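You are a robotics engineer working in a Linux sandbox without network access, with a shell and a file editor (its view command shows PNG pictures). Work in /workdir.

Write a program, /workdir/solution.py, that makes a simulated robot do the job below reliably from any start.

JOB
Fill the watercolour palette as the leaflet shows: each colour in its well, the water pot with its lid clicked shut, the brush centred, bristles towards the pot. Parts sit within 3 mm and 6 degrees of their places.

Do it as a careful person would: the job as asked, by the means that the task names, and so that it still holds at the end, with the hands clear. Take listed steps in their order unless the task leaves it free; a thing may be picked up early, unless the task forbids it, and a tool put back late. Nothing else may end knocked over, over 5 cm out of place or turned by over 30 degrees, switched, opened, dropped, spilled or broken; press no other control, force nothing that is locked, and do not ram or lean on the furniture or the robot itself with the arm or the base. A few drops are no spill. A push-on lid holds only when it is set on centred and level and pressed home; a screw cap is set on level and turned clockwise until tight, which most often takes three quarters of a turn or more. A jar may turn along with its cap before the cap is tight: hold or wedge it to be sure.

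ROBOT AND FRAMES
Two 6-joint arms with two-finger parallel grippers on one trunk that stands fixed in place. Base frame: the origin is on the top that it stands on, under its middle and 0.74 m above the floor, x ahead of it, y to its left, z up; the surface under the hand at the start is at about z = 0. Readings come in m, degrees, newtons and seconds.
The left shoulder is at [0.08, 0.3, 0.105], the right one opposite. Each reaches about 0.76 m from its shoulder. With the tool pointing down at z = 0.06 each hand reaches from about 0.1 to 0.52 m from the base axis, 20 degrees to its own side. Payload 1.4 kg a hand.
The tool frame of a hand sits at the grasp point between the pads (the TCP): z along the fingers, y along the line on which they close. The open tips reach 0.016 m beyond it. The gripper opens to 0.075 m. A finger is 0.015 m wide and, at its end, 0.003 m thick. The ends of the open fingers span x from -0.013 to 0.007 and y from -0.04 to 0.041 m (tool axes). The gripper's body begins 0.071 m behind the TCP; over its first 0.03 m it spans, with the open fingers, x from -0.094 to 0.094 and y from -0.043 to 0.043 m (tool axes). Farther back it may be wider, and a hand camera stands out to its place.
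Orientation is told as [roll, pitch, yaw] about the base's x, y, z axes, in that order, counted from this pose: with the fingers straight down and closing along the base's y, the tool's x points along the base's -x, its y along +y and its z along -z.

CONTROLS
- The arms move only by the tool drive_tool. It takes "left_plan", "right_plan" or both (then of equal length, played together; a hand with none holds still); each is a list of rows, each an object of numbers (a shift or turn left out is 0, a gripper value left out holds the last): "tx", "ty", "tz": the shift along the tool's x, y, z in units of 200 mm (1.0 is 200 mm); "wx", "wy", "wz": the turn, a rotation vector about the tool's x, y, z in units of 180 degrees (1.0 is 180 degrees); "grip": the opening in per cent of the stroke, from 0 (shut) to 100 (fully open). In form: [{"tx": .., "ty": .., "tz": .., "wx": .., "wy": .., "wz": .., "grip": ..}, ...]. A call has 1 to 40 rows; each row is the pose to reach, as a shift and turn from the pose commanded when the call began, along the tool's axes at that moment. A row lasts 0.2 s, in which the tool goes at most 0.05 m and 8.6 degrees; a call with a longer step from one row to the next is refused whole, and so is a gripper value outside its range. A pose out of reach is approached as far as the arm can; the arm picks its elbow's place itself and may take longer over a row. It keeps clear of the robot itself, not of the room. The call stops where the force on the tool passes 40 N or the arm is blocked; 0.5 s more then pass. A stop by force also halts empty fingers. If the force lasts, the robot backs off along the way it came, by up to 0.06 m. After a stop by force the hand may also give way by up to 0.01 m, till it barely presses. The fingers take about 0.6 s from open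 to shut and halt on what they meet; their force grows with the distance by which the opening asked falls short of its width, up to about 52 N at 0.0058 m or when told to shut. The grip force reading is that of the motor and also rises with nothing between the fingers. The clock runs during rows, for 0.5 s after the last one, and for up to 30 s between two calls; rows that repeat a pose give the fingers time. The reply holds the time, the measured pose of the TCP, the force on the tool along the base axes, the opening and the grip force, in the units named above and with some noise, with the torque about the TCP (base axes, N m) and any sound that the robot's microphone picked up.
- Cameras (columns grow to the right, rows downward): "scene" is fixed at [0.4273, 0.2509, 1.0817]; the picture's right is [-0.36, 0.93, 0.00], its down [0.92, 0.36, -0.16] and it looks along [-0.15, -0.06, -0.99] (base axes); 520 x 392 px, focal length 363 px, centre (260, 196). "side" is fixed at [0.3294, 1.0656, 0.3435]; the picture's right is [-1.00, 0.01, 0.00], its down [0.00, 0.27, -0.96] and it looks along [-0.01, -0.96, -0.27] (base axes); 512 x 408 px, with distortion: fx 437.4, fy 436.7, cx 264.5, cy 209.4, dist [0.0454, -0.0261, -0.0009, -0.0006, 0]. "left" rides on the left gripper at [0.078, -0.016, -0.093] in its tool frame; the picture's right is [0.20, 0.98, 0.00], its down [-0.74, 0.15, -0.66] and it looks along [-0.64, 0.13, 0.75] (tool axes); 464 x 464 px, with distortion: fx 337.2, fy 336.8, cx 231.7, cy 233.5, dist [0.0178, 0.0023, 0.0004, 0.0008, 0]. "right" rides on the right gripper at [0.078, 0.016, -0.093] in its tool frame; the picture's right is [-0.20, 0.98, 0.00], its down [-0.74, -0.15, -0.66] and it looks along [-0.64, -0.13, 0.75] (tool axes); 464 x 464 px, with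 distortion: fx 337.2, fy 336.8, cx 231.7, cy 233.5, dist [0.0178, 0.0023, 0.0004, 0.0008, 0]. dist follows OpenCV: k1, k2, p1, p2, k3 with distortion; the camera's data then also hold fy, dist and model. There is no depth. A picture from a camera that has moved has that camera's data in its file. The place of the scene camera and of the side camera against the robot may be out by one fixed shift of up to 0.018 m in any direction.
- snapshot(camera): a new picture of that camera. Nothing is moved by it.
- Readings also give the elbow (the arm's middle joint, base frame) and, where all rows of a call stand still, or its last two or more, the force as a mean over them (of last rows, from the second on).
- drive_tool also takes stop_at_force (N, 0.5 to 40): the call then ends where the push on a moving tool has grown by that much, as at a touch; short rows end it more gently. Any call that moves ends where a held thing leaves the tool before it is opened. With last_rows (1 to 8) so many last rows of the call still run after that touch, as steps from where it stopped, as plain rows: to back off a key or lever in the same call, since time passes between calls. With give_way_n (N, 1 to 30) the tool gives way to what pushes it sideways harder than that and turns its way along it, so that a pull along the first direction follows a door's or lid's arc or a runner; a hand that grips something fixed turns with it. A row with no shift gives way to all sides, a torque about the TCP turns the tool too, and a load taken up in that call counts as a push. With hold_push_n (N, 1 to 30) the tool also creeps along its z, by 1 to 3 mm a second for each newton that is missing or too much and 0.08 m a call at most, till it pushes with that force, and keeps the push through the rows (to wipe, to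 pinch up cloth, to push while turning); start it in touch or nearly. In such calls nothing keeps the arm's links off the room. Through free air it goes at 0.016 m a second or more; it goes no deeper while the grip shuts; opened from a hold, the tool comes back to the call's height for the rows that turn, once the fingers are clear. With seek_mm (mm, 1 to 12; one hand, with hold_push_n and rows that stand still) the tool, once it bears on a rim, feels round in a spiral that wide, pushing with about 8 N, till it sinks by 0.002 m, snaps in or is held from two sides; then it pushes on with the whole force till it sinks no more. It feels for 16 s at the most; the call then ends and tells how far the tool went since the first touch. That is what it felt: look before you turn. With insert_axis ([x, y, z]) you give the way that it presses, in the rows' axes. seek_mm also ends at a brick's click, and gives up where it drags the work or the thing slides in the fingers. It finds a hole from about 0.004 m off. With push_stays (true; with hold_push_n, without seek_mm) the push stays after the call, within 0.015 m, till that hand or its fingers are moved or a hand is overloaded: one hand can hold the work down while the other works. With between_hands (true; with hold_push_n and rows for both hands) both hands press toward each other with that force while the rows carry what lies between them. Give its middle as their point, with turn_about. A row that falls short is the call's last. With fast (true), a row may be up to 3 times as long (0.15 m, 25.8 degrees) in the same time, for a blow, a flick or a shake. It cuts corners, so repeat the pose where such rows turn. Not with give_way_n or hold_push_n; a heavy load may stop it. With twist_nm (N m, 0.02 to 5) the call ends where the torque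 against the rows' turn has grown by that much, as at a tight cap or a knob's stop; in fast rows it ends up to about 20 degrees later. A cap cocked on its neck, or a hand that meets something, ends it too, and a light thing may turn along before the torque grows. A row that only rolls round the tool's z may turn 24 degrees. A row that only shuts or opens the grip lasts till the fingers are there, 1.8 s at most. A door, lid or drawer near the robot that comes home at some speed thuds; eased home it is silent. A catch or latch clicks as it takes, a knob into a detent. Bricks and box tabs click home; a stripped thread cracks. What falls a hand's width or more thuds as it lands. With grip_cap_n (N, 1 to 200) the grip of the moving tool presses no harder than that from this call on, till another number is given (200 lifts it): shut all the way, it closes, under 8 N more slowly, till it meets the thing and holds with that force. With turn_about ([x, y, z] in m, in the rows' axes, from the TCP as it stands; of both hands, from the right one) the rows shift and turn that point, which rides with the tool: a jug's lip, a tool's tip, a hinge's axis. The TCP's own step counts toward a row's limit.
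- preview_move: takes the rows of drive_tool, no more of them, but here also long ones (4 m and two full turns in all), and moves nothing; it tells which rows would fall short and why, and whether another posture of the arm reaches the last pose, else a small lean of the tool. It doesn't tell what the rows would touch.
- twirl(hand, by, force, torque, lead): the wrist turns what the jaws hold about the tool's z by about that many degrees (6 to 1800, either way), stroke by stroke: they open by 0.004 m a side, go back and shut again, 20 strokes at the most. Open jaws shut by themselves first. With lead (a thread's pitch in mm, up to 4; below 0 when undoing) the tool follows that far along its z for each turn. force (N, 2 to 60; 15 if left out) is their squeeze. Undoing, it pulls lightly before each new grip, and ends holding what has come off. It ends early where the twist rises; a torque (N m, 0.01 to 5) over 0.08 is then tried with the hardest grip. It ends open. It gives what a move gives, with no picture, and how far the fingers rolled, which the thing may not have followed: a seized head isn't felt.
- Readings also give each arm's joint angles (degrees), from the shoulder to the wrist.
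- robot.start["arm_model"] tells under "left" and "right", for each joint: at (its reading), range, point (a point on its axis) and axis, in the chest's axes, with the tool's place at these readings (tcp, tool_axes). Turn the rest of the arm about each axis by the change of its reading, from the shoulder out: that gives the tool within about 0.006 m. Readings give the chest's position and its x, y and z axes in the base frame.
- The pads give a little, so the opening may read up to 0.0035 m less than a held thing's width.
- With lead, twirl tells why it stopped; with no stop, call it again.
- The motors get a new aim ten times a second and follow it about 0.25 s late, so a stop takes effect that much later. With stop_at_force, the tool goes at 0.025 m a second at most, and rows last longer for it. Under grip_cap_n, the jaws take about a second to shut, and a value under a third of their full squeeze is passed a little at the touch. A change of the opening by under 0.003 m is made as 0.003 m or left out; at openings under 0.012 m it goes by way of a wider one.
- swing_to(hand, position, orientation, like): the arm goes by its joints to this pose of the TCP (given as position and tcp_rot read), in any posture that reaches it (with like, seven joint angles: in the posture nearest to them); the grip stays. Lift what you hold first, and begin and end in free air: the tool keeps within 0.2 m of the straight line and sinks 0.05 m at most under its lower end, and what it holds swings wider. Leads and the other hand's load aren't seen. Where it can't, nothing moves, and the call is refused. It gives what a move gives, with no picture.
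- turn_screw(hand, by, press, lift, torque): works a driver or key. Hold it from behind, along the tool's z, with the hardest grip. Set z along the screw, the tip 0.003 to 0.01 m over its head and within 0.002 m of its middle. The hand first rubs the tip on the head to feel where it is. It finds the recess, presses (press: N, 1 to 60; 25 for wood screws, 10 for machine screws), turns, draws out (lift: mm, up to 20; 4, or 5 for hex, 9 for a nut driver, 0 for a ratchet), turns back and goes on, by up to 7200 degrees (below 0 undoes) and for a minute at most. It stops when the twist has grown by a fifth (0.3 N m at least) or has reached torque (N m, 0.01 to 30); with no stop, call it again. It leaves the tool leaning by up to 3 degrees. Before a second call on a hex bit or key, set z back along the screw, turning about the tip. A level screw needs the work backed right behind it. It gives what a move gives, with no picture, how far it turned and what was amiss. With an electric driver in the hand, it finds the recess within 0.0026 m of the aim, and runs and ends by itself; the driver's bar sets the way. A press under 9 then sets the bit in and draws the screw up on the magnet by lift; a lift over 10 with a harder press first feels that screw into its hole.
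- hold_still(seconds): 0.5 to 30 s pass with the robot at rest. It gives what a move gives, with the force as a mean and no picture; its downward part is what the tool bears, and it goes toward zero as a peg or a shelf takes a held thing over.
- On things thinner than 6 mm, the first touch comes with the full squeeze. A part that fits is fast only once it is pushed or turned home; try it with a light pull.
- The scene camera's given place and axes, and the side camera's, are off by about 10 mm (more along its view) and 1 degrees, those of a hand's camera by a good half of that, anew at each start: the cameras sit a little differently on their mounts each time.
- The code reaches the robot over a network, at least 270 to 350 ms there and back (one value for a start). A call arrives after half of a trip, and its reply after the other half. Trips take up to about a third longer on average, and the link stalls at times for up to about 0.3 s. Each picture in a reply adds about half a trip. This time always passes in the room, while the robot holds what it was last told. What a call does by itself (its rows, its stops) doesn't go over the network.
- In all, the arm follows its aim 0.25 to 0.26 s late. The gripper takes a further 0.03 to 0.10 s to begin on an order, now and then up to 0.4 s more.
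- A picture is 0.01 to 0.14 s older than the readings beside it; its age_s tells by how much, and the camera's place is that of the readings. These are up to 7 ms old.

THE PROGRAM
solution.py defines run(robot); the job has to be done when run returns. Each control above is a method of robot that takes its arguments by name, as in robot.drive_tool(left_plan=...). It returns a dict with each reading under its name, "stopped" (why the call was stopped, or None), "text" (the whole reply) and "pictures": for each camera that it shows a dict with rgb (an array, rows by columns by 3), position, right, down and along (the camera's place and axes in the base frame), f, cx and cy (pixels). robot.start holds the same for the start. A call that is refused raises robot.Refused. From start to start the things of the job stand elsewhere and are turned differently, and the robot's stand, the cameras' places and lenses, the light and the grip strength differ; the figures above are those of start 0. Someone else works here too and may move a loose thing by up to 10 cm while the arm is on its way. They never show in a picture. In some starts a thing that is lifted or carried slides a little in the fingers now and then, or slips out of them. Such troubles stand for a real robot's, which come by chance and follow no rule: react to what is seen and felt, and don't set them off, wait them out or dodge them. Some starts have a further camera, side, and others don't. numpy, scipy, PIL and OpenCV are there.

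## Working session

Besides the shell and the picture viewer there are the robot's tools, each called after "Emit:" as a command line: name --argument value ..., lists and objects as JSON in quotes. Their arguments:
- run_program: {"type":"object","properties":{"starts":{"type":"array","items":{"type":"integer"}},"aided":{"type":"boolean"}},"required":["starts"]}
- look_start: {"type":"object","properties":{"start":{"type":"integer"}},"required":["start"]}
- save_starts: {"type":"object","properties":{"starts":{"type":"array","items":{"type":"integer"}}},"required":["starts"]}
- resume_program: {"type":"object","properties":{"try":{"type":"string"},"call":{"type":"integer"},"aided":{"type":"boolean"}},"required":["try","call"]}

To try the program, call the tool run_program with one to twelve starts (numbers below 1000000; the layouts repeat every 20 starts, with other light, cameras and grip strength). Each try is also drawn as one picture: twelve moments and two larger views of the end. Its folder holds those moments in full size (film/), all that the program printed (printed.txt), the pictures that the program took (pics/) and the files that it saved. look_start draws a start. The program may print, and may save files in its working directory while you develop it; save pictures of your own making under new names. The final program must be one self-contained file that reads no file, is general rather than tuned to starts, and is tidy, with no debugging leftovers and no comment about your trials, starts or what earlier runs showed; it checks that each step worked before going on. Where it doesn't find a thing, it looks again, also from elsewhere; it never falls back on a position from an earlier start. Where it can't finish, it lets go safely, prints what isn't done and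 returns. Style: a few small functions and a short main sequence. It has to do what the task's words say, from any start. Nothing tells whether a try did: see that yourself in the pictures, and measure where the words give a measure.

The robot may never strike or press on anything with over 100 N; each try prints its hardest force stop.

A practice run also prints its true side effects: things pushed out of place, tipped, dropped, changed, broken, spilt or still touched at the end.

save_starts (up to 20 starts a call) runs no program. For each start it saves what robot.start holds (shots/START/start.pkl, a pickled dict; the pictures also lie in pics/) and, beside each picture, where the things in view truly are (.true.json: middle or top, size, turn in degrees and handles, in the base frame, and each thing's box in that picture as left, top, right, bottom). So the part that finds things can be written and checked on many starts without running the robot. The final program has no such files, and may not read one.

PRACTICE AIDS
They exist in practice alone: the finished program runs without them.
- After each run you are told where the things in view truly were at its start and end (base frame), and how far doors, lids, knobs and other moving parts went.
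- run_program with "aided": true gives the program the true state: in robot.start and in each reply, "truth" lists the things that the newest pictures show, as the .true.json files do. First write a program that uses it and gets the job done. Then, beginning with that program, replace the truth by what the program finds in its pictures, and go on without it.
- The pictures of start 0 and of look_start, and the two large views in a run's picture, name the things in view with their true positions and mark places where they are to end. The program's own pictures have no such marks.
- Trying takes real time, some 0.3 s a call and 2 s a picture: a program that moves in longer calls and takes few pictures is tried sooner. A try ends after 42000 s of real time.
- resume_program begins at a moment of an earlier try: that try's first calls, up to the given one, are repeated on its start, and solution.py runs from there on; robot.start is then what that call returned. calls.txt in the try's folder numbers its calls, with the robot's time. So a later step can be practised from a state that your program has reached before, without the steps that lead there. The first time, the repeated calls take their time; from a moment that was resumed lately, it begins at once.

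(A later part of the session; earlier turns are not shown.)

```bash
cd /workdir && cat src/j_plan.py src/k_handle.py dev.py x8.py build.sh; cat s.py g.py w.py t22.py lib.py
```

```text
# ---------------------------------------------------------------- planning grasps
# A grasp is the part's pose in the tool's frame.

TIP = np.array([0.5, 0, 16]) * MM
DETOUR = 25
ASKEW = np.array([0 * X, 10 * X, -10 * X, 10 * Z, -10 * Z, 20 * X, -20 * X])


def backed(T, distance):
    """A pose of the tool drawn back between upward and its own axis."""
    return shift(distance * unit(Z - T[:3, 2])) @ T


def strain(arm, poses, opening, solids):
    """A cost for poses of the tool that are near the joints' limits or near the solids; inf if they fail."""
    if not all(arm.reaches(T) for T in poses):
        return np.inf
    gap = min(clearance(arm, T, opening, solids) for T in poses)
    roll = max(abs(arm.joints(T)[5]) for T in poses)
    return np.inf if gap < -2 * MM else max(5 - gap / MM, 0) ** 2 / 2 + (roll / (80 * DEG)) ** 2


def cheapest(options, extra, best=(np.inf, None)):
    """The least sum of an option's own cost and its extra one, which is reckoned only where it can matter."""
    for cost, option in sorted(options, key=lambda item: item[0]):
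        if cost >= best[0]:
            break
        best = min(best, (cost + extra(option), option), key=lambda item: item[0])
    return best


def best_way_in(bench, part, grasp):
    """The cost of the easiest way into the part's place, and its poses along it in the palette's frame."""
    solids, opening = bench.solids(part), part.extent(grasp[1, :3]) + 7 * MM

    def tool(T):
        return bench.palette.pose @ T @ inv(grasp)

    def cost(path):
        failed = sum(norm(T[:3, 3] - path[0][:3, 3]) < MM for T in bench.ways_tried)
        return 10 * (1 + tool(path[0])[2, 2]) + 3 * failed

    def trouble(path):
        return strain(bench.arm, [backed(tool(path[0]), 0.035), tool(path[0]), tool(path[-1])], opening, solids)

    paths = [[part.place @ step @ twin for step in way] for twin in part.twins for way in part.ways_in()]
    return cheapest([(cost(path), path) for path in paths], trouble)


def free_places(bench, part):
    """The roomiest places on the board within easy reach."""
    solids = bench.solids(bench.board)[1:]
    places = apply(bench.board.pose, grid(np.arange(-280, 281, 20), np.arange(-100, 101, 20), [0]) * MM)
    room = np.min([solid.distance(places + 8 * MM * Z) for solid in solids], 0)
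    return places[np.argsort(0.2 * np.abs(norm(places - ARM_BASE, axis=1) - 0.35) - np.minimum(room, 0.07))[:24:6]]


def best_way_down(bench, part, grasp):
    """The cost of setting the part down so that it lies more as it should, and its pose there."""
    solids, goal, options = bench.solids(part), bench.palette.pose @ part.place, []
    places, outline = free_places(bench, part), wire(part.hulls[0], 12 * MM)
    for yaw, lean in grid(range(0, 360, 20), range(-40, 41, 10)):
        R, *near = (turn(yaw * DEG * Z) @ DOWN @ turn((lean + more) * DEG * Y) @ grasp[:3, :3] for more in (0, -12, 12))
        off = min(norm(turn_vector(R.T @ goal[:3, :3] @ twin[:3, :3])) for twin in part.twins[:2])
        drop = part.extent(R[2]) / 2
        cost = DETOUR + abs(lean) / 5 + 12 * max(part.lands(other[2]) for other in near) + 5 * off + 300 * drop
        options += [(cost, pose(R, place + drop * Z)) for place in places]

    def trouble(T):
        points, tool = apply(T, outline), T @ inv(grasp)
        on_board = np.abs(apply(inv(bench.board.pose), points)[:, :2] / [0.315, 0.13]).max() < 1
        if not on_board or min(solid.distance(points).min() for solid in bench.solids(part, bench.board)[1:]) < 0.015:
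            return np.inf
        return strain(bench.arm, [backed(tool, 0.035), tool], part.extent(grasp[1, :3]) + 8 * MM, solids)

    return cheapest(options, trouble)


def ways_to_take(bench, part):
    """Costs and ways to take the part where it lies: the grasp to aim at, the one it gives, and the opening."""
    solids, options = bench.solids(part), []
    for (across, up), lean in itertools.product(part.holds(), range(-70, 71, 5)):
        tip = shift((part.extent(up) / 2 - part.bite + 6 * MM * abs(np.sin(lean * DEG))) * up)
        square = tip @ pose(np.c_[np.cross(up, across), across, -up] @ turn(lean * DEG * Y))
        grasp, variants = inv(square @ shift(-TIP)), []
        for askew, spare in itertools.product(ASKEW, (14, 9)):
            aim = inv(square @ pose(turn(askew * DEG)) @ shift(-TIP))
            failed = sum(norm(turn_vector(R.T @ (part.pose @ inv(aim))[:3, :3])) < 25 * DEG for R in bench.grasps_tried)
            variants.append((abs(lean) / 5 + norm(askew) / 1.5 + (14 - spare) / 2 + 6 * failed,
                             (aim, grasp, part.extent(across) + (spare + norm(askew) / 4) * MM)))
        options.append(cheapest(variants, lambda way: strain(
            bench.arm, [backed(part.pose @ inv(way[0]), back) for back in (0.03, 0.01, 0)], way[2], solids)))
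    return options


def choose_grasp(bench, part):
    options = ways_to_take(bench, part)
    best = cheapest(options, lambda way: best_way_in(bench, part, way[1])[0])
    if best[0] > DETOUR + 10:
        best = cheapest(options, lambda way: best_way_down(bench, part, way[1])[0], best)
    if best[1] is None:
        raise Trouble(f'there is no way to take the {part.name}')
    return best


# ---------------------------------------------------------------- handling the parts

GRIP_FORCE = 15


def take(bench, part):
    """Close in on a part by sight, grip it and lift it."""
    arm = bench.arm
    cost, (aim, grasp, opening) = choose_grasp(bench, part)
    print('take', part.name, round(cost, 1))
    planned = part.pose @ inv(aim)
    bench.travel(backed(planned, 0.03), opening)
    for distance in (0.008, 0, 0, None):
        bench.check_loose(part, arm.look())
        goal = part.pose @ inv(aim)
        if norm(between(planned, goal) / np.repeat([15 * MM, 10 * DEG], 3)) > 1:
            raise Trouble(f'the {part.name} lies otherwise than it seemed')
        if distance is None or norm(goal[:3, 3] - arm.tool[:3, 3]) < 1.6 * MM:
            break
        arm.settle(backed(goal, distance))
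    bench.grasps_tried.append(goal[:3, :3])
    arm.grip(0, GRIP_FORCE)
    seen = inv(arm.tool) @ part.pose
    squared = turn(np.cross(seen[:3, :3] @ grasp[1, :3], Y)) @ seen[:3, :3]
    bench.held, bench.grasp, arm.heard = part, pose(squared, seen[:3, 3] * [1, 0, 1]), ''
    arm.glide([backed(arm.tool, 0.02)], 8 * MM)
    bench.check_held(part, arm.look())


def let_go(bench):
    arm = bench.arm
    arm.grip(arm.opening + 8 * MM)
    part = bench.release()
    arm.glide([backed(arm.tool, 0.012), backed(arm.tool, 0.03)], 6 * MM)
    return part


def insert(bench, part, path):
    """Carry the held part over its place, line it up by sight, lead it in and let go if it has gone down."""
    arm = bench.arm

    def tool_at(T):
        return bench.palette.pose @ T @ inv(bench.grasp)

    bench.travel(backed(tool_at(path[0]), 0.03))
    for _ in range(4):
        picture = arm.look()
        bench.check_held(part, picture)
        bench.check_palette(picture)
        if norm(between(bench.palette.pose @ path[0], part.pose)[:3] * [1, 1, 0.6]) < 1.3 * MM:
            break
        arm.settle(tool_at(path[0]))
    bench.ways_tried.append(path[0])
    arm.glide([tool_at(T) for T in path[1:]], 1.5 * MM)
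    height = (arm.tool @ bench.grasp - bench.palette.pose @ part.place)[2, 3]
    print('   height', round(height / MM, 1))
    if height > part.depth:
        arm.glide([tool_at(path[0])], 3 * MM)
        raise Trouble(f'the {part.name} did not go in')
    let_go(bench)


def set_down(bench):
    """Put the held part on a free place, to be taken anew."""
    part = bench.held
    _, T = best_way_down(bench, part, bench.grasp)
    if T is None:
        raise Trouble(f'there is no place to set the {part.name} down')
    bench.travel(backed(T @ inv(bench.grasp), 0.03))
    bench.check_held(part, bench.arm.look())
    bench.arm.glide([shift(height * MM * Z) @ T @ inv(bench.grasp) for height in (8, -1)], 3 * MM)
    let_go(bench).lose()


def empty_hand(bench):
    """Set down whatever is still held, on the spot if there is no better place."""
    if bench.feel_grip() and not works(set_down, bench) and bench.feel_grip():
        tool = bench.arm.tool
        works(bench.arm.glide, [shift(-apply(tool @ bench.grasp, bench.held.hulls[0])[:, 2].min() * Z) @ tool], 3 * MM)
        let_go(bench).lose()


def sits(bench, part, picture):
    """Whether a picture shows the part in its place."""
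    picture.blockers = []
    if picture.shows(apply(bench.palette.pose @ part.place, part.hulls[0])).mean() < 0.7:
        return False
    bench.check_palette(picture)
    home = part.pose = bench.palette.pose @ part.place
    if not bench.sees(part, picture, (2, 2, 1.5, 4, 4, 3)):
        return False
    off = inv(home) @ part.pose
    print('home?', part.name, (between(home, part.pose) / np.repeat([MM, DEG], 3)).round(1))
    return norm(off[:2, 3]) < part.play and abs(off[2, 3]) < 3 * MM and part.axis @ off[:3, :3] @ part.axis > np.cos(5 * DEG)


def is_home(bench, part, picture):
    """Whether the part sits in its place, by this picture or else by a closer one; gives the last picture too."""
    if sits(bench, part, picture):
        return True, picture
    picture = bench.view((bench.palette.pose @ part.place)[:3, 3], 0.13 + part.extent(X) / 3)
    return sits(bench, part, picture), picture


def press_home(bench, lid):
    """Press on the middle of the lid with the shut fingers, ever harder, until it is heard to snap."""
    arm, top = bench.arm, apply(lid.pose, 6 * MM * Z)
    stances = [(abs(lean - 8) / 5, pose(stance(top, lean, roll), top) @ shift(-TIP))
               for lean, roll in grid((0, 8, 16), range(-90, 91, 30))]
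    _, T = cheapest(stances, lambda T: strain(arm, [backed(T, 0.03), T], 0, bench.solids(lid)))
    if T is None:
        raise Trouble('the lid cannot be reached')
    bench.travel(backed(T, 0.03), 0)
    bench.check_loose(lid, arm.look())
    T = shift(apply(lid.pose, 6 * MM * Z) - top) @ T
    arm.settle(backed(T, 4 * MM))
    for force in range(8, 45, 5):
        pressing = works(arm.lean_on, T, TIP, force)
        lid.done = 'snap' in arm.heard
        print('press', force, arm.reply['left_ft_force'], arm.heard)
        if lid.done or not pressing or arm.reply['left_ft_force'][2] > 31:
            break
    arm.lean_on(T, TIP, 0)
    arm.glide([backed(T, 0.03)], 6 * MM)


def attempt(bench, part):
    """Take a part and put it in its place, or down where it is easier to take."""
    if part.pose is None:
        raise Trouble(f'the {part.name} was not found')
    if not bench.held:
        take(bench, part)
    cost, path = best_way_in(bench, part, bench.grasp)
    print('way in', round(cost, 1))
    if cost > DETOUR + 10:
        return set_down(bench)
    insert(bench, part, path)
    if not is_home(bench, part, bench.arm.look())[0]:
        raise Trouble(f'the {part.name} does not sit in its place')
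    part.done = not isinstance(part, Lid)
    for _ in range(2):
        if not part.done:
            press_home(bench, part)


def fit_in(bench, part):
    """Keep at a part until it is in its place, looking round anew whenever something has gone wrong."""
    bench.grasps_tried, bench.ways_tried, sure, searches = [], [], True, 0
    for _ in range(10):
        if part.pose is None or not sure:
            bench.feel_grip()
            works(take_stock, bench)
        searches += part.pose is None
        sure = works(attempt, bench, part)
        if part.done or searches == 2:
            break
    works(empty_hand, bench)


def inspect(bench):
    """Look over the parts that were put in, and take note of any that no longer sit there."""
    *pans, pot, lid, brush = bench.parts
    picture = bench.view(bench.palette.pose[:3, 3], 0.17)
    for part in pans + [pot] * (not lid.done) + [brush]:
        if part.done:
            part.done, picture = is_home(bench, part, picture)


def works(step, *arguments):
    """Whether a step goes through without trouble."""
    try:
        step(*arguments)
        return True
    except Trouble as trouble:
        print(f'{step.__name__}: {trouble}')
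        return False


def run(robot):
    bench = Bench(robot)
    *_, pot, lid, _ = bench.parts
    if any(works(get_ready, bench) for _ in range(3)):
        for _ in range(3):
            for part in bench.parts:
                if not part.done and (part is not lid or pot.done):
                    fit_in(bench, part)
            if works(inspect, bench) and all(part.done for part in bench.parts):
                break
        works(bench.travel, ASIDE[1])
    missing = [part.name for part in bench.parts if not part.done]
    print(f'Not done: {", ".join(missing)}' if missing else 'The palette is filled.')


# ================= development only
import pickle, time
LOG=[]; TRUTH={}
def mmdeg(v): return (v*np.repeat([1000,57.296],3)).round(1)
np.set_printoptions(precision=1,suppress=True,linewidth=170)
_look=Arm.look
def look(arm):
    p=_look(arm)
    p.entry=dict(tag=sys._getframe(1).f_code.co_name,q=arm.angles,jpg=cv2.imencode('.png',p.raw)[1],pose=p.pose,focal=p.focal,centre=p.centre,distortion=p.distortion,opening=arm.opening,tool=arm.tool,fits=[],t=arm.reply['t'],truth=dict(TRUTH))
    LOG.append(p.entry); return p
Arm.look=look
import sys
_init=Picture.__init__
def init(self,data): _init(self,data); self.raw=data['rgb']
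Picture.__init__=init
_spot=Bench.spot
def spot(bench,thing,picture,*a,**k):
    before=thing.pose; T,sc=_spot(bench,thing,picture,*a,**k)
    if hasattr(picture,'entry'):
        rows,at,n=picture.trace(thing.outline,T); picture.entry['fits'].append(dict(name=thing.name,T=T,score=sc,px=at[picture.shows(apply(T,rows[:,:3]))],before=before))
    if VERBOSE: print(f'   #{len(LOG)-1} {sys._getframe(1).f_code.co_name} {thing.name} {sc:.2f}',mmdeg(between(before,T)) if before is not None else '', 'in palette' if hasattr(thing,"place") and norm(between(bench.palette.pose@thing.place,T)[:3])<0.03 else '',(between(bench.palette.pose@thing.place,T)[:3]*1000) if hasattr(thing,"place") and norm(between(bench.palette.pose@thing.place,T)[:3])<0.03 else '')
    return T,sc
Bench.spot=spot
VERBOSE=True
class Spy:
    def __init__(s,robot): s._r=robot; s.start=robot.start; s.Refused=robot.Refused; s.note(robot.start)
    def note(s,r):
        for t in r.get('truth') or []: TRUTH[t['name']]=t
    def __getattr__(s,name):
        f=getattr(s._r,name)
        def g(**k):
            r=f(**k); s.note(r)
            if r.get('stopped'): print('   STOPPED',name,r['stopped'])
            if r.get('heard'): print('   SOUND',r['heard'],r['t'])
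            if 'out of reach' in r['text']: print('   SHORT',[l for l in r['text'].split('\n') if 'out of reach' in l][0][:200])
            return r
        return g
def true_name(n): return {'water pot':'steel water pot','lid':'teal pot lid','brush':'wash brush'}.get(n,n.replace(' pan',' watercolour pan'))
def true_error(part):
    p,t=TRUTH['beech palette'],TRUTH[true_name(part.name)]
    P=level(np.r_[p['centre'][:2],0.029],p['yaw']*DEG)@part.place
    return (apply(inv(P),np.array(t['centre']))*1000).round(1),t['tilt'],(t['yaw']-p['yaw']+90)%180-90
MOVES=[]
_play=Arm.play
def play(arm,postures,*a,**k):
    q0=arm.angles; a0=arm.chain.inverse(arm.aim); tag=sys._getframe(1).f_code.co_name
    try: return _play(arm,postures,*a,**k)
    finally: MOVES.append(dict(tag=tag,q0=q0,a0=a0,postures=np.array(postures),q1=arm.angles,f=arm.reply['left_ft_force'],look=len(LOG),t=arm.reply['t'],opening=arm.opening))
Arm.play=play
def dump(): pickle.dump(dict(looks=LOG,moves=MOVES),open('log.pkl','wb'))
import builtins, traceback
LINES=[]
def print(*a):
    s=' '.join(str(x) for x in a); LINES.append(s)
_run,_fit_in=run,fit_in
BENCH=[]
def fit_in(bench, part):
    BENCH[:]=[bench]
    _fit_in(bench, part)
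    try: e=true_error(part)
    except KeyError: e=''
    print('==', part.name, part.done, 't', bench.arm.reply['t'], 'cpu', round(time.process_time()), e)
def run(robot):
    try: _run(Spy(robot))
    except Exception: print(traceback.format_exc())
    finally:
        dump(); open('log.txt','w').write('\n'.join(LINES)+'\n')
        builtins.print('\n'.join([l for l in LINES if not l.startswith(('   ','==','take','way in','home?','press','calib','palette','board','leaflet','offsets','stock'))][-6:])[:700])
#!/bin/bash
cd /workdir; cat src/[a-y]_*.py "$@" > solution.py; python3 -c "import ast;ast.parse(open('/workdir/solution.py').read())"
import sys,glob,re,itertools
for d in sorted(glob.glob(f'/workdir/runs/{sys.argv[1]}_start*'),key=lambda d:int(d.split('start')[1])):
    L=open(d+'/log.txt').read().split('\n'); out=[]; look=0
    for l in L:
        m=re.match(r'   #(\d+)',l)
        if m: look=m.group(1)
        if re.match(r'(\w+: |Traceback|Not done|The pal)',l): out.append((re.sub(r'\(left hand\)|; the commanded.*|attempt: (the )?| \(the readings.*','',l)[:70],look))
    print(d.split('/')[-1], ' | '.join(f"{k} #{g[0][1]}"+(f' x{len(g)}' if len(g)>1 else '') for k,g in ((k,list(g)) for k,g in itertools.groupby(out,key=lambda x:x[0]))))
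import sys,re
run,lo,hi=sys.argv[1],int(sys.argv[2]),int(sys.argv[3]); look=0
for l in open(f'/workdir/runs/{run}/log.txt'):
    m=re.match(r'   #(\d+)',l)
    if m: look=int(m.group(1))
    if lo<=look<=hi and not l.startswith(('palette ','board ','leaflet ','calib','stock {}')): print(re.sub(r'\s+',' ',l.rstrip())[:150],end=' ' if False else '\n')
"""python3 w.py RUN 'start:look,...' cols scale [crop]"""
from v import *
import functools
load=functools.lru_cache(None)(load)
def tile(run,i,k,crop):
    l=load(run)['looks'][i]; im=cv2.imdecode(l['jpg'],1); im=cv2.resize(im,None,fx=k,fy=k,interpolation=cv2.INTER_CUBIC if k>1 else cv2.INTER_AREA)
    for f,col in zip(l['fits'],[(0,255,0),(0,0,255),(255,0,255)]*30):
        for u in (f['px']+0.5)*k-0.5: cv2.circle(im,tuple((u*16).round().astype(int)),11,col,-1,cv2.LINE_AA,4)
    if crop: im=im[int(crop[1]*k):int(crop[3]*k),int(crop[0]*k):int(crop[2]*k)]
    return im,f"{run[9:]}:{i} {l['tag'][:6]} "+' '.join(f"{f['name'][:3]} {f['score']:.2f}" for f in l['fits'][:2])
if __name__=='__main__':
    a=sys.argv; crop=eval(a[5]) if len(a)>5 else None
    T=[tile(f'{a[1]}_start{x.split(":")[0]}',int(x.split(':')[1]),float(a[4]),crop) for x in a[2].split(',')]
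    mont([t[0] for t in T],cols=int(a[3]),labels=[t[1] for t in T],scale=1)
from lib import *
import sys
run=sys.argv[1]; st=int(run.split('start')[1])
L=load(run); arm=Arm(FakeRobot(st%20))
lo,hi=int(sys.argv[2]),int(sys.argv[3])
for m in L['moves']:
    if lo<=m['look']<=hi:
        A=arm.chain.forward(m['postures'][-1]); B=arm.chain.forward(m['q1'])
        print(m['look'],m['tag'],len(m['postures']),'aim',(A[:3,3]*1000).round(0),'err',((B-A)[:3,3]*1000).round(1),'dq',np.degrees(m['q1']-m['postures'][-1]).round(1),'q',np.degrees(m['q1']).round(0),m['f'])
import glob,pickle,sys,time
from truthlib import *
from mont import mont
for f in sorted(glob.glob('/workdir/src/[a-y]_*.py')): exec(compile(open(f).read(),f,'exec'))
np.set_printoptions(precision=2,suppress=True,linewidth=170)
class FakeRobot:
    def __init__(s,n): s.start=start(n)
def overlay(pic,items,crop=None,scale=2):
    im=cv2.resize(np.clip(pic.rgb,0,255).astype(np.uint8),None,fx=scale,fy=scale,interpolation=cv2.INTER_CUBIC)
    for outline,T,col in items:
        rows,at,n=pic.trace(outline,T); seen=pic.shows(apply(T,rows[:,:3]))
        for u in (at[seen]+0.5)*scale-0.5: cv2.circle(im,tuple((u*16).round().astype(int)),14,col,-1,cv2.LINE_AA,4)
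    if crop is not None:
        c,h=crop; c=(np.clip(pic.pixels(c),h,np.array(pic.rgb.shape[1::-1])-h)*scale).astype(int); h=int(h*scale); im=im[c[1]-h:c[1]+h,c[0]-h:c[0]+h]
    return im
def pic_of(l):
    p=Picture.__new__(Picture); p.rgb=l['rgb'].astype(np.float32); p.focal=l['focal']; p.centre=l['centre']; p.distortion=np.array(l['distortion']); p.pose=l['pose']
    p.blockers=[]; p.hand=[Solid(apply(l['tool'],h)) for h in hand_hulls(l['opening'])]; return p
def mmdeg(v): return v*np.repeat([1000,57.296],3)
from v import load
def pic(l):
    d=dict(l); d['rgb']=cv2.GaussianBlur(cv2.imdecode(l['jpg'],1).astype(np.float32),(0,0),0.7); return pic_of(d)
PARTS={p.name:p for p in all_parts()}
```

```bash
cd /workdir && python3 s.py 016; for s in 0 3 6 7 12 13 14 17 19; do echo "--- $s"; grep -B1 -E "pot did not go in|== water pot" runs/016_start$s/log.txt | grep -E "height|==" | tr '\n' ';'; echo; done
```

```text
016_start0 white pan does not sit in its place #42 | yellow pan lies otherwise than it seemed #52 x3 | there is no way to take the yellow pan #56 x7 | red pan is not where it was #66 x2 | red pan lies otherwise than it seemed #73 x8 | water pot did not go in #139 | lid is not where it was #144 | lid did not go in #152 | brush lies otherwise than it seemed #158 | brush does not sit in its place #164 | brush is not where it was #169 x5 | brush does not sit in its place #192 x3 | there is no way to take the yellow pan #219 x10 | red pan lies otherwise than it seemed #222 x10 | brush is not where it was #239 x5 | there is no way to take the yellow pan #270 x10 | red pan lies otherwise than it seemed #272 x10 | Not done: yellow pan, red pan #294
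016_start2 stopped in row 12 : the held thing left the tool #45 | orange pan lies otherwise than it seemed #55 x2 | orange pan is not where it was #59 | orange pan is not between the fingers #72 | orange pan lies otherwise than it seemed #83 x2 | orange pan is not where it was #87 | orange pan lies otherwise than it seemed #97 | orange pan is not where it was #100 | brush lies otherwise than it seemed #176 | brush does not sit in its place #195 x3 | brush lies otherwise than it seemed #218 x4 | brush does not sit in its place #230 | brush lies otherwise than it seemed #233 | orange pan is not where it was #238 | there is no way to take the orange pan #238 x9 | orange pan lies otherwise than it seemed #262 | there is no way to take the orange pan #262 x9 | brush does not sit in its place #269 | brush is not where it was #274 | Not done: orange pan, brush #287
016_start3 red pan did not go in #51 x2 | stopped in row 6 : the force on the tool passed its limit at 41 N #57 | take_stock: the arm did not get where it was sent #57 | blue pan is not where it was #84 | water pot did not go in #126 | brush lies otherwise than it seemed #139 | brush does not sit in its place #146 x6 | brush lies otherwise than it seemed #194 | The palette is filled. #209
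016_start5 stopped in row 13 : the held thing left the tool #22 | white pan did not go in #32 | yellow pan lies otherwise than it seemed #38 x6 | yellow pan is not where it was #46 | yellow pan lies otherwise than it seemed #51 x3 | brush lies otherwise than it seemed #143 | there is no way to take the yellow pan #156 x20 | Not done: yellow pan #165
016_start6 white pan lies otherwise than it seemed #25 | yellow pan lies otherwise than it seemed #34 x5 | yellow pan is not where it was #43 | yellow pan lies otherwise than it seemed #47 x4 | blue pan lies otherwise than it seemed #84 x9 | brown pan lies otherwise than it seemed #109 x10 | water pot did not go in #139 | brush does not sit in its place #160 x7 | brush is not between the fingers #216 | take_stock: stopped in row 4 : the held thing left the tool #216 | brush was not found #216 | brush does not sit in its place #224 | yellow pan lies otherwise than it seemed #233 | yellow pan is not where it was #234 | yellow pan lies otherwise than it seemed #237 x4 | yellow pan is not where it was #245 | yellow pan lies otherwise than it seemed #248 | yellow pan is not where it was #249 | yellow pan lies otherwise than it seemed #253 | brown pan lies otherwise than it seemed #263 x6 | a pose is out of reach #274 | brown pan lies otherwise than it seemed #277 x3 | brush does not sit in its place #286 x7 | brush is not between the fingers #343 | take_stock: stopped in row 4 : the held thing left the tool #343 | brush was not found #343 | brush does not sit in its place #351 | yellow pan lies otherwise than it seemed #358 | yellow pan did not go in #366 | brown pan lies otherwise than it seemed #376 x2 | a pose is out of reach #378 | brown pan lies otherwise than it seemed #380 x3 | a pose is out of reach #385 | brown pan lies otherwise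 than it seemed #386 | a pose is out of reach #389 | brown pan lies otherwise than it seemed #391 | brush does not sit in its place #397 x3 | stopped in row 3 : the held thing left the tool #418 | brush does not sit in its place #425 x3 | stopped in row 3 : the held thing left the tool #446 | brush is not between the fingers #450 | take_stock: stopped in row 4 : the held thing left the tool #450 | brush was not found #450 | inspect: the palette is not where it was #453 | Not done: brown pan, brush #453
016_start7 white pan lies otherwise than it seemed #16 | yellow pan lies otherwise than it seemed #26 | yellow pan did not go in #33 | arm did not get where it was sent #104 | take_stock: the arm did not get where it was sent #104 | stopped in row 40 : the force on the tool passed its limit at 42 N #105 | water pot did not go in #138 x2 | lid lies otherwise than it seemed #145 | The palette is filled. #167
016_start11 yellow pan is not where it was #34 | yellow pan lies otherwise than it seemed #36 x2 | yellow pan is not where it was #38 x2 | yellow pan lies otherwise than it seemed #42 | there is no way to take the yellow pan #42 x4 | pink pan did not go in #66 | stopped in row 12 : the arm was blocked (arm near the robot's body) #88 | green pan is not between the fingers #92 | take_stock: the arm did not get where it was sent #92 | green pan was not found #92 | arm did not get where it was sent #92 x2 | brush does not sit in its place #144 | brush is not where it was #149 x2 | brush does not sit in its place #161 | brush is not where it was #166 | brush does not sit in its place #173 | brush is not where it was #178 | brush does not sit in its place #187 | brush is not where it was #192 x2 | there is no way to take the yellow pan #199 x10 | brush is not where it was #203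 x8 | brush does not sit in its place #238 | brush is not where it was #243 | there is no way to take the yellow pan #246 x10 | brush is not where it was #250 | brush does not sit in its place #257 | brush is not where it was #262 x8 | Not done: yellow pan, brush #293
016_start12 yellow pan is not between the fingers #29 | stopped in row 9 : the held thing left the tool #71 | The palette is filled. #143
016_start13 white pan does not sit in its place #25 | white pan lies otherwise than it seemed #26 x2 | a pose is out of reach #41 | stopped in row 18 : the force on the tool passed its limit at 40 N #42 | palette is not where it was #49 | brown pan lies otherwise than it seemed #105 | water pot did not go in #134 x9 | brush lies otherwise than it seemed #164 | brush does not sit in its place #172 | brush lies otherwise than it seemed #178 x3 | there is no way to take the brush #182 | brush does not sit in its place #190 | brush lies otherwise than it seemed #195 | brush does not sit in its place #201 x2 | brush lies otherwise than it seemed #219 | brush is not where it was #221 x3 | brush does not sit in its place #238 | brush lies otherwise than it seemed #242 | brush does not sit in its place #248 x2 | brush lies otherwise than it seemed #261 | brush does not sit in its place #268 x4 | brush is not where it was #307 x2 | brush does not sit in its place #320 | brush lies otherwise than it seemed #323 | brush is not where it was #326 | brush lies otherwise than it seemed #328 | brush does not sit in its place #337 | Not done: brush #344
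016_start14 red pan lies otherwise than it seemed #51 x10 | arm did not get where it was sent #97 x10 | palette is not where it was #125 | black pan did not go in #128 x2 | palette is not where it was #134 | water pot did not go in #150 x4 | brush lies otherwise than it seemed #169 | brush does not sit in its place #176 x2 | brush lies otherwise than it seemed #187 | brush is not where it was #190 x2 | brush does not sit in its place #201 | brush is not where it was #206 | brush does not sit in its place #213 | brush is not where it was #218 | red pan lies otherwise than it seemed #224 x10 | arm did not get where it was sent #247 x10 | brush is not where it was #264 x4 | brush does not sit in its place #284 | brush is not where it was #289 x5 | red pan lies otherwise than it seemed #309 | a pose is out of reach #313 | red pan lies otherwise than it seemed #314 x3 | a pose is out of reach #320 | red pan lies otherwise than it seemed #321 x4 | arm did not get where it was sent #329 x10 | brush is not where it was #347 x7 | brush lies otherwise than it seemed #373 x2 | brush does not sit in its place #382 | Not done: red pan, green pan, brush #388
016_start17 red pan lies otherwise than it seemed #41 x3 | a pose is out of reach #45 | red pan is not where it was #47 x2 | red pan lies otherwise than it seemed #53 x3 | red pan is not where it was #57 | arm did not get where it was sent #67 x10 | water pot did not go in #106 | brush does not sit in its place #129 x2 | red pan is not where it was #151 x3 | red pan lies otherwise than it seemed #159 | a pose is out of reach #160 | red pan lies otherwise than it seemed #162 x5 | stopped in row 29 : the arm was blocked (arm near the robot's body) #166 | arm did not get where it was sent #166 x9 | red pan lies otherwise than it seemed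 #170 x4 | there is no way to take the red pan #173 x6 | stopped in row 32 : the arm was blocked (arm near the robot's body) #173 | arm did not get where it was sent #173 x9 | Not done: red pan, purple pan #176
016_start19 a pose is out of reach #94 | brown pan lies otherwise than it seemed #97 x2 | water pot did not go in #123 x10 | brush lies otherwise than it seemed #145 | brush does not sit in its place #154 x2 | brush is not where it was #166 | water pot did not go in #193 x2 | lid lies otherwise than it seemed #203 x2 | The palette is filled. #217
--- 0
   height 5.2;== water pot True t 1131.9 cpu 187 (array([-1. , -0.9, -0. ]), 0, -64.0);
--- 3
   height 4.7;== water pot True t 851.1 cpu 104 (array([ 0.4, -0.9, -0. ]), 0, 12.0);
--- 6
   height 6.3;== water pot True t 1124.2 cpu 172 (array([ 0.4,  0.5, -0. ]), 0, -50.0);
--- 7
   height 4.8;   height 4.9;== water pot True t 1018.2 cpu 123 (array([-0.6, -1.4,  0. ]), 0, 28.0);
--- 12
== water pot True t 738.4 cpu 90 (array([ 0.4, -0.9, -0. ]), 0, 20.0);
--- 13
   height 4.4;   height 4.2;   height 4.2;   height 4.3;   height 4.3;   height 4.1;   height 4.6;   height 4.6;   height 4.4;== water pot True t 1144.7 cpu 133 (array([-0.3, -1.6, -0. ]), 0, -90.0);
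--- 14
   height 6.0;   height 6.5;   height 6.8;   height 5.7;== water pot True t 1300.8 cpu 210 (array([ 0.4, -0.9, -0. ]), 0, -27.0);
--- 17
   height 5.4;== water pot True t 986.1 cpu 162 (array([-1.4,  0.4, -0. ]), 0, 43.0);
--- 19
   height 4.9;   height 4.4;   height 4.6;   height 4.7;   height 4.7;   height 5.0;   height 4.6;   height 4.6;   height 4.8;   height 4.8;== water pot False t 1026.8 cpu 125 (array([106.7,  33.1, -10. ]), 0, 18.0);   height 4.5;   height 4.3;== water pot True t 1365.3 cpu 157 (array([ 0.1, -1.8,  0. ]), 0, 33.0);
```

```bash
cd /workdir && python3 g.py 016_start19 117 127; python3 t22.py 016_start19 121 126; python3 g.py 016_start14 146 160;  python3 t22.py 016_start14 150 158
```

```text
 #117 sees water pot 0.70 [ 0.6 -3.1 0.8 -0.6 -0.6 0. ]
 mismatch 1.7
 #118 sees water pot 0.69 [0. 0.1 0.4 0. 0.1 0. ]
 mismatch 2.1
 #119 sees water pot 0.70 [-0.2 -0.2 -0.2 -0.1 0.1 -0. ]
 mismatch 2.2
 #120 check_held water pot 0.74 [ 0.1 0.7 0.5 0.3 -0.2 0. ]
way in 0.1
 #121 check_held water pot 0.69 [ 0.1 -0. 0.1 0.3 -0.3 -0. ]
 #121 check_palette palette 0.73 [ 0.3 2.3 1.3 0.1 -0.2 -0.1]
 #122 check_held water pot 0.67 [-0.1 -0. -0.1 -0.1 0.2 0. ] in palette [-0.5 0.8 15.6]
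 #122 check_palette palette 0.73 [ 1.1 0. -0. -0.1 0.1 -0.2]
 #123 check_held water pot 0.68 [ 0. 0. -0. 0. -0. -0.] in palette [-0.9 1. 16.4]
 #123 check_palette palette 0.73 [-0.6 -0. -0.3 0. -0. 0.1]
 height 4.9
attempt: the water pot did not go in
way in 3.1
 #124 check_held water pot 0.70 [ 0. 0.1 0. 0. -0. -0. ]
 #124 check_palette palette 0.74 [ 1.2 -1.1 2.1 0.1 -0.2 0.2]
 #125 check_held water pot 0.68 [-0. -0.1 -0. -0. 0. -0. ] in palette [-0.6 0.8 16.2]
 #125 check_palette palette 0.75 [-0.8 -0.5 -0.2 -0.1 -0. 0.2]
 height 4.4
attempt: the water pot did not go in
way in 6.1
 #126 check_held water pot 0.70 [-0. 0.1 -0.1 -0.1 0.1 -0. ]
 #126 check_palette palette 0.73 [ 1.2 -0.9 1.9 -0. -0.3 0. ]
 #127 check_held water pot 0.67 [ 0. -0.1 0.2 0.1 -0. -0. ] in palette [-0.2 0.4 16.1]
 #127 check_palette palette 0.73 [-0.6 -0.5 -0.1 0. 0. 0.2]
 height 4.6
attempt: the water pot did not go in
way in 9.1
121 travel 6 aim [329.  87. 105.] err [ 0.5 -0.4 -2.6] dq [ 0.2  1.1 -0.8  0.7  0.4 -0.2] q [38. 23. 82. 72. 91.  7.] [2.2, -1.3, -0.7]
122 settle 18 aim [331.  84.  77.] err [ 0.4  0.1 -1.9] dq [ 0.1  0.7 -0.4  0.3  0.2  0.1] q [38. 23. 87. 66. 91.  8.] [-2.0, 0.9, -1.2]
123 settle 14 aim [330.  83.  77.] err [ 0.8  0.7 -0.7] dq [ 0.   0.5 -0.5  0.5  0.3 -0.1] q [38. 23. 87. 66. 91.  7.] [0.3, -1.0, 0.0]
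124 glide 25 aim [330.  83.  60.] err [ 1.  -0.3  4.9] dq [-0.1 -0.3 -0.7  0.6 -0.  -0.1] q [39. 29. 82. 71. 92.  8.] [-1.7, 1.2, 0.6]
124 glide 6 aim [331.  84.  77.] err [ 0.4  0.1 -2.9] dq [ 0.2  0.9 -0.5  0.4  0.5  0.2] q [38. 23. 87. 66. 91.  8.] [2.0, -3.0, -0.5]
124 travel 23 aim [131. 456. 113.] err [2.6 0.2 1.2] dq [ 0.5 -0.1 -0.3 -0.  -0.1  0.6] q [-63. -11. 117.  75.  92.  -0.] [0.6, -0.2, -0.2]
124 travel 22 aim [330.  85. 104.] err [-1.6  0.8 -0.8] dq [ 0.2  0.1  0.1  0.3  0.2 -0.1] q [38. 23. 82. 72. 92.  7.] [-0.7, 1.2, -0.8]
125 settle 18 aim [329.  83.  77.] err [ 0.8  0.6 -1.2] dq [-0.   0.5 -0.4  0.4  0.3 -0.2] q [38. 23. 87. 66. 91.  7.] [0.5, 0.0, 0.3]
126 glide 26 aim [330.  83.  60.] err [ 0.7 -0.5  4.4] dq [ 0.1 -0.1 -0.9  0.9  0.1 -0. ] q [39. 29. 82. 71. 92.  8.] [-3.8, 4.3, 0.1]
126 glide 6 aim [330.  84.  78.] err [ 0.6  0.4 -1.8] dq [ 0.2  0.9 -0.8  0.8  0.7  0.3] q [38. 23. 87. 66. 91.  8.] [1.7, -2.0, 0.5]
126 travel 23 aim [131. 456. 113.] err [1.5 0.  3.3] dq [ 0.3 -0.5 -0.5  0.3 -0.1  0.4] q [-63. -11. 117.  75.  92.  -0.] [0.7, 0.6, 0.1]
126 travel 22 aim [330.  85. 104.] err [-0.6  0.3 -0.6] dq [ 0.1  0.2 -0.1  0.3  0.2  0.1] q [38. 23. 82. 72. 92.  7.] [-2.0, 1.2, -1.8]
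 #146 sees water pot 0.63 [ 0.8 0. 0.6 -0.2 -0.1 0. ]
 mismatch 2.3
 #147 check_held water pot 0.64 [-0.3 0.3 -0.3 0. -0.1 -0. ]
way in 0.1
 #148 check_held water pot 0.71 [ 0.1 0.2 -0.4 0.3 0.1 -0. ]
 #148 check_palette palette 0.60 [ 0.1 -1.2 2.2 -0.2 -0.4 0.2]
 #149 check_held water pot 0.67 [-0.1 0. 0.2 -0.2 0. -0. ] in palette [-0.2 1.1 17.5]
 #149 check_palette palette 0.63 [ 1.4 -0.3 0.3 -0.1 -0.2 -0.2]
 #150 check_held water pot 0.64 [ 0. -0. -0.1 0. -0. -0. ] in palette [-0.7 0.6 17.5]
 #150 check_palette palette 0.60 [-1. -0.9 0.5 0.2 -0.1 0.2]
 height 6.0
attempt: the water pot did not go in
way in 3.1
 #151 check_held water pot 0.72 [ 0.1 -0. -0.2 0.3 0.1 -0. ]
 #151 check_palette palette 0.62 [ 1.6 -0.4 2.8 -0.1 -0.5 0. ]
 #152 check_held water pot 0.68 [-0.1 0. 0.2 -0.2 0. -0. ] in palette [-0.1 1.3 18. ]
 #152 check_palette palette 0.57 [ 0.3 -0.8 0.3 -0.2 0.1 0.2]
 #153 check_held water pot 0.64 [-0. 0. 0. -0. 0. -0.] in palette [ 0.5 0.4 16.3]
 #153 check_palette palette 0.61 [ 0.2 -0.1 0.4 -0.1 0. 0. ]
 height 6.5
attempt: the water pot did not go in
way in 6.1
 #154 check_held water pot 0.69 [ 0.1 -0.1 -0.2 0.2 -0. -0. ]
 #154 check_palette palette 0.60 [ 1.6 -0.4 2.4 0.1 -0.6 0.1]
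 #155 check_held water pot 0.67 [-0.1 0.1 0.1 -0.1 0.1 -0. ] in palette [-0.2 0.3 16.9]
 #155 check_palette palette 0.60 [-0.1 -0.9 0.5 -0.2 -0. 0.3]
 height 6.8
attempt: the water pot did not go in
way in 9.1
 #156 check_held water pot 0.69 [ 0.1 -0.1 -0.1 0.1 -0. -0. ]
 #156 check_palette palette 0.63 [ 2.2 -0.7 2.8 -0.1 -0.6 0. ]
 #157 check_held water pot 0.66 [-0.1 0.1 0. 0. 0.1 -0. ] in palette [ 0.3 0.3 17.4]
 #157 check_palette palette 0.57 [-0.4 -0.8 0.7 0. -0.2 0.2]
 height 5.7
attempt: the water pot did not go in
way in 12.1
 #158 check_held water pot 0.71 [-0.1 -0.1 0.2 -0. 0. -0. ]
 #158 check_palette palette 0.69 [ 1. -0.2 2.9 -0.1 -0.4 0. ]
 #159 check_held water pot 0.66 [ 0. 0.1 -0.1 -0.1 -0. -0. ] in palette [-0.9 -0.1 16.7]
 #159 check_palette palette 0.70 [-0.7 -0.2 -0.2 0. 0.1 0.1]
 height -1.2
 #160 check_palette palette 0.68 [ 0.1 -0. -0.2 -0.2 -0.1 -0.2]
 #160 sees water pot 0.68 [ 0.5 -0.1 -1.2 0.4 -0.3 0. ] in palette [ 0.5 -0.1 -1.2]
 mismatch 1.4
home? water pot [ 0.5 -0.1 -1.2 0.4 -0.3 0. ]
== water pot True t 1300.8 cpu 210 (array([ 0.4, -0.9, -0. ]), 0, -27.0)
take lid 0.7
150 settle 14 aim [323.  80.  80.] err [ 0.3  0.5 -1.4] dq [-0.1  0.2  0.  -0.   0.   0. ] q [39. 20. 91. 63. 89.  6.] [1.1, -2.0, 0.4]
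151 glide 25 aim [323.  81.  63.] err [-2.1  2.6  5.2] dq [-0.2 -0.9  0.1  0.8 -0.2 -0.4] q [39. 25. 87. 68. 90.  6.] [-1.3, 1.2, 1.8]
151 glide 6 aim [324.  82.  81.] err [-0.2  0.1 -1.9] dq [ 0.   0.6 -0.3  0.4  0.1  0. ] q [38. 20. 91. 63. 89.  6.] [1.5, -0.9, 0.5]
151 travel 23 aim [138. 465. 111.] err [ 3.   0.7 -0.7] dq [ 0.5  0.1  0.  -0.5 -0.2  0.3] q [-63. -10. 117.  72.  91.  -2.] [0.8, 0.6, 0.1]
151 travel 21 aim [324.  83. 105.] err [-0.7  1.4 -1.5] dq [-0.1 -0.1  0.5 -0.2 -0.  -0.2] q [39. 19. 87. 68. 90.  6.] [-0.6, 1.5, -0.4]
152 settle 18 aim [324.  81.  80.] err [ 0.9  0.3 -1. ] dq [-0.   0.1  0.  -0.2  0.2 -0.1] q [39. 20. 91. 62. 89.  6.] [-1.2, 1.1, -0.4]
153 settle 14 aim [323.  81.  80.] err [-0.  -0.  -2.3] dq [ 0.   0.4  0.1 -0.1 -0.  -0.2] q [39. 20. 91. 63. 89.  6.] [1.2, -1.1, 0.0]
154 glide 25 aim [323.  80.  62.] err [-1.4  2.8  5.4] dq [-0.2 -0.5 -0.4  1.2 -0.1 -0.5] q [39. 26. 86. 69. 90.  7.] [-2.8, 2.0, 2.1]
154 glide 7 aim [323.  81.  81.] err [-0.1  0.5 -1.8] dq [ 0.   0.4 -0.2  0.2  0.1 -0.1] q [39. 20. 91. 63. 89.  6.] [3.3, -3.6, 0.4]
154 travel 23 aim [138. 465. 111.] err [ 1.   0.1 -0.6] dq [ 0.1 -0.1  0.2 -0.3 -0.1  0.2] q [-63. -10. 117.  73.  91.  -2.] [1.9, 0.6, 0.4]
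154 travel 21 aim [324.  83. 105.] err [-1.2  1.4  0.4] dq [-0.  -0.1  0.1  0.3  0.   0. ] q [39. 19. 86. 69. 90.  6.] [-2.1, 1.1, -3.3]
155 settle 18 aim [324.  81.  80.] err [ 0.1  0.6 -2.1] dq [-0.   0.1  0.3 -0.3  0.1 -0.1] q [39. 19. 92. 62. 89.  6.] [0.9, -0.6, 0.0]
156 glide 25 aim [323.  80.  62.] err [-2.1  2.1  5.5] dq [-0.1 -0.7 -0.3  1.1 -0.2 -0.3] q [39. 25. 86. 68. 90.  7.] [-1.7, 3.0, 1.4]
156 glide 7 aim [324.  81.  81.] err [-0.1  0.5 -2.4] dq [ 0.1  0.6 -0.2  0.3  0.4  0.1] q [39. 20. 91. 63. 89.  6.] [1.3, -2.1, 0.3]
156 travel 23 aim [138. 465. 111.] err [1.2 0.6 1.6] dq [ 0.1 -0.1 -0.3  0.1 -0.2 -0.1] q [-63. -10. 117.  73.  91.  -2.] [0.5, -0.3, 0.5]
156 travel 21 aim [324.  83. 105.] err [-1.  -0.4  0.7] dq [ 0.1  0.1 -0.3  0.4 -0.   0.2] q [39. 19. 86. 69. 90.  6.] [-3.9, 4.1, -3.2]
157 settle 18 aim [323.  81.  80.] err [-0.1  0.3 -1.8] dq [-0.1  0.3  0.1 -0.  -0.1 -0. ] q [39. 20. 91. 63. 89.  6.] [0.5, -0.5, 0.5]
158 glide 26 aim [323.  81.  63.] err [-1.7  2.7  4.5] dq [-0.  -0.7 -0.   0.9  0.2 -0.1] q [39. 25. 87. 68. 90.  7.] [-1.9, 2.4, 1.6]
158 glide 7 aim [323.  82.  82.] err [-0.2 -0.6 -1.6] dq [ 0.2  0.6 -0.4  0.4  0.2  0.1] q [39. 19. 91. 63. 89.  6.] [2.7, -1.6, 0.5]
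158 travel 23 aim [138. 465. 111.] err [ 3.9  0.9 -0.7] dq [ 0.8  0.3 -0.2 -0.4 -0.1  0.6] q [-63. -10. 117.  73.  91.  -2.] [-0.1, 0.7, -0.8]
158 travel 22 aim [323.  78. 105.] err [-1.6 -0.4 -1.5] dq [ 0.  -0.3  0.7 -0.5 -0.4  0.1] q [44. 25. 79. 75. 96. -4.] [-0.5, 1.2, -1.1]
```

```bash
cd /workdir && for s in 0 2 3 5 6 7 11 12 13 14 17 19; do echo "--- $s"; grep -E "^   height|^== " runs/016_start$s/log.txt | sed -E 's/   height //; s/== ([a-z]+).* (True|False).*/[\1 \2]/' | head -50| tr '\n' ' '; echo; done
```

```text
--- 0
2.5 1.7 [white True] [yellow False] 1.6 [orange True] [red False] 1.2 [pink True] 0.5 [purple True] 1.6 [blue True] 2.6 [green True] 1.8 [brown True] 2.8 [black True] 5.2 -0.4 [water True] 8.5 1.6 [lid True] 1.0 0.7 1.8 0.2 [brush False] [yellow False] [red False] 0.5 [brush True] [yellow False] [red False] 
--- 2
2.4 [white True] 1.1 [yellow True] [orange False] 1.1 [red True] 1.8 [pink True] 2.0 [purple True] 1.1 [blue True] 1.3 [green True] 0.8 [brown True] 0.1 [black True] 0.1 [water True] 0.1 [lid True] 0.2 0.3 1.9 0.5 [brush False] [orange False] 0.6 [brush True] [orange False] 1.2 1.0 [brush True] 
--- 3
1.2 [white True] 1.0 [yellow True] 1.0 [orange True] 13.1 7.9 1.3 [red True] 0.9 [pink True] 1.2 [purple True] 0.9 [blue True] 0.2 [green True] 0.3 [brown True] 1.0 [black True] 4.7 -0.6 [water True] -0.5 [lid True] 1.2 0.7 0.6 0.4 0.9 0.7 0.4 [brush True] 
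--- 5
6.6 1.1 [white True] [yellow False] 2.1 [orange True] -0.1 [red True] -0.4 [pink True] 2.0 [purple True] 1.5 [blue True] 1.8 [green True] 2.0 [brown True] 1.3 [black True] -1.9 [water True] 0.2 [lid True] 1.1 [brush True] [yellow False] [yellow False] 
--- 6
1.2 [white True] [yellow False] 3.9 [orange True] 0.1 [red True] 1.7 [pink True] 1.0 [purple True] [blue False] 0.9 [green True] [brown False] 0.5 [black True] 6.3 3.6 [water True] 2.6 [lid True] 0.4 0.5 0.4 0.4 0.3 0.7 -0.8 0.1 [brush False] [yellow False] 1.0 [blue True] [brown False] 0.6 0.4 0.6 -0.0 -0.2 0.1 0.3 0.5 [brush False] 4.4 1.4 [yellow True] [brown False] 0.1 0.8 
--- 7
2.2 [white True] 4.8 0.5 [yellow True] 1.1 [orange True] 3.9 [red True] 1.0 [pink True] 0.5 [purple True] 0.7 [blue True] 1.2 [green True] 0.7 [brown True] 0.9 [black True] 4.8 4.9 0.1 [water True] -0.9 [lid True] 2.1 [brush True] 
--- 11
1.1 [white True] [yellow False] 0.9 [orange True] 1.6 [red True] 4.6 0.5 [pink True] 1.1 [purple True] 0.6 [blue True] 0.4 [green True] 1.2 [brown True] 0.4 [black True] -0.8 [water True] 2.0 [lid True] -0.0 0.4 -0.1 0.8 [brush False] [yellow False] 0.4 [brush False] [yellow False] 0.7 [brush False] 
--- 12
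0.1 [white True] 2.4 [yellow True] 2.1 [orange True] 0.5 [red True] 0.2 [pink True] 1.3 [purple True] 0.1 [blue True] 1.4 [green True] 0.3 [brown True] 1.2 [black True] 0.6 [water True] 0.9 [lid True] 0.9 [brush True] 
--- 13
2.8 2.3 [white True] 1.2 [yellow True] 0.9 [orange True] -0.2 [red True] 1.5 [pink True] 0.9 [purple True] 1.1 [blue True] -0.0 [green True] 3.3 [brown True] 1.3 [black True] 4.4 4.2 4.2 4.3 4.3 4.1 4.6 4.6 4.4 0.4 [water True] 0.6 [lid True] 0.2 -0.5 0.2 -0.2 [brush False] -0.3 0.1 -0.8 -0.2 [brush False] -0.3 0.0 0.4 -0.2 0.2 [brush False] 
--- 14
2.1 [white True] 3.2 [yellow True] 0.9 [orange True] [red False] 0.2 [pink True] 0.5 [purple True] 0.7 [blue True] [green False] 1.2 [brown True] 5.4 5.5 3.4 1.4 [black True] 6.0 6.5 6.8 5.7 -1.2 [water True] 0.7 [lid True] 1.2 1.0 0.3 1.2 [brush False] [red False] [green False] 1.4 [brush False] [red False] [green False] 2.1 [brush False] 
--- 17
0.6 [white True] 1.9 [yellow True] 1.6 [orange True] [red False] -0.3 [pink True] [purple False] 0.2 [blue True] 1.2 [green True] 0.7 [brown True] 1.8 [black True] 5.4 0.3 [water True] 1.6 [lid True] 1.9 1.1 0.3 [brush True] [red False] [purple False] [red False] [purple False] 
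--- 19
1.7 [white True] 1.2 [yellow True] 1.7 [orange True] 0.2 [red True] 0.7 [pink True] 1.1 [purple True] 0.6 [blue True] 1.9 [green True] 0.8 [brown True] -0.1 [black True] 4.9 4.4 4.6 4.7 4.7 5.0 4.6 4.6 4.8 4.8 [water False] 0.4 1.8 0.9 [brush True] 4.5 4.3 1.4 [water True] 0.9 [lid True] 
```

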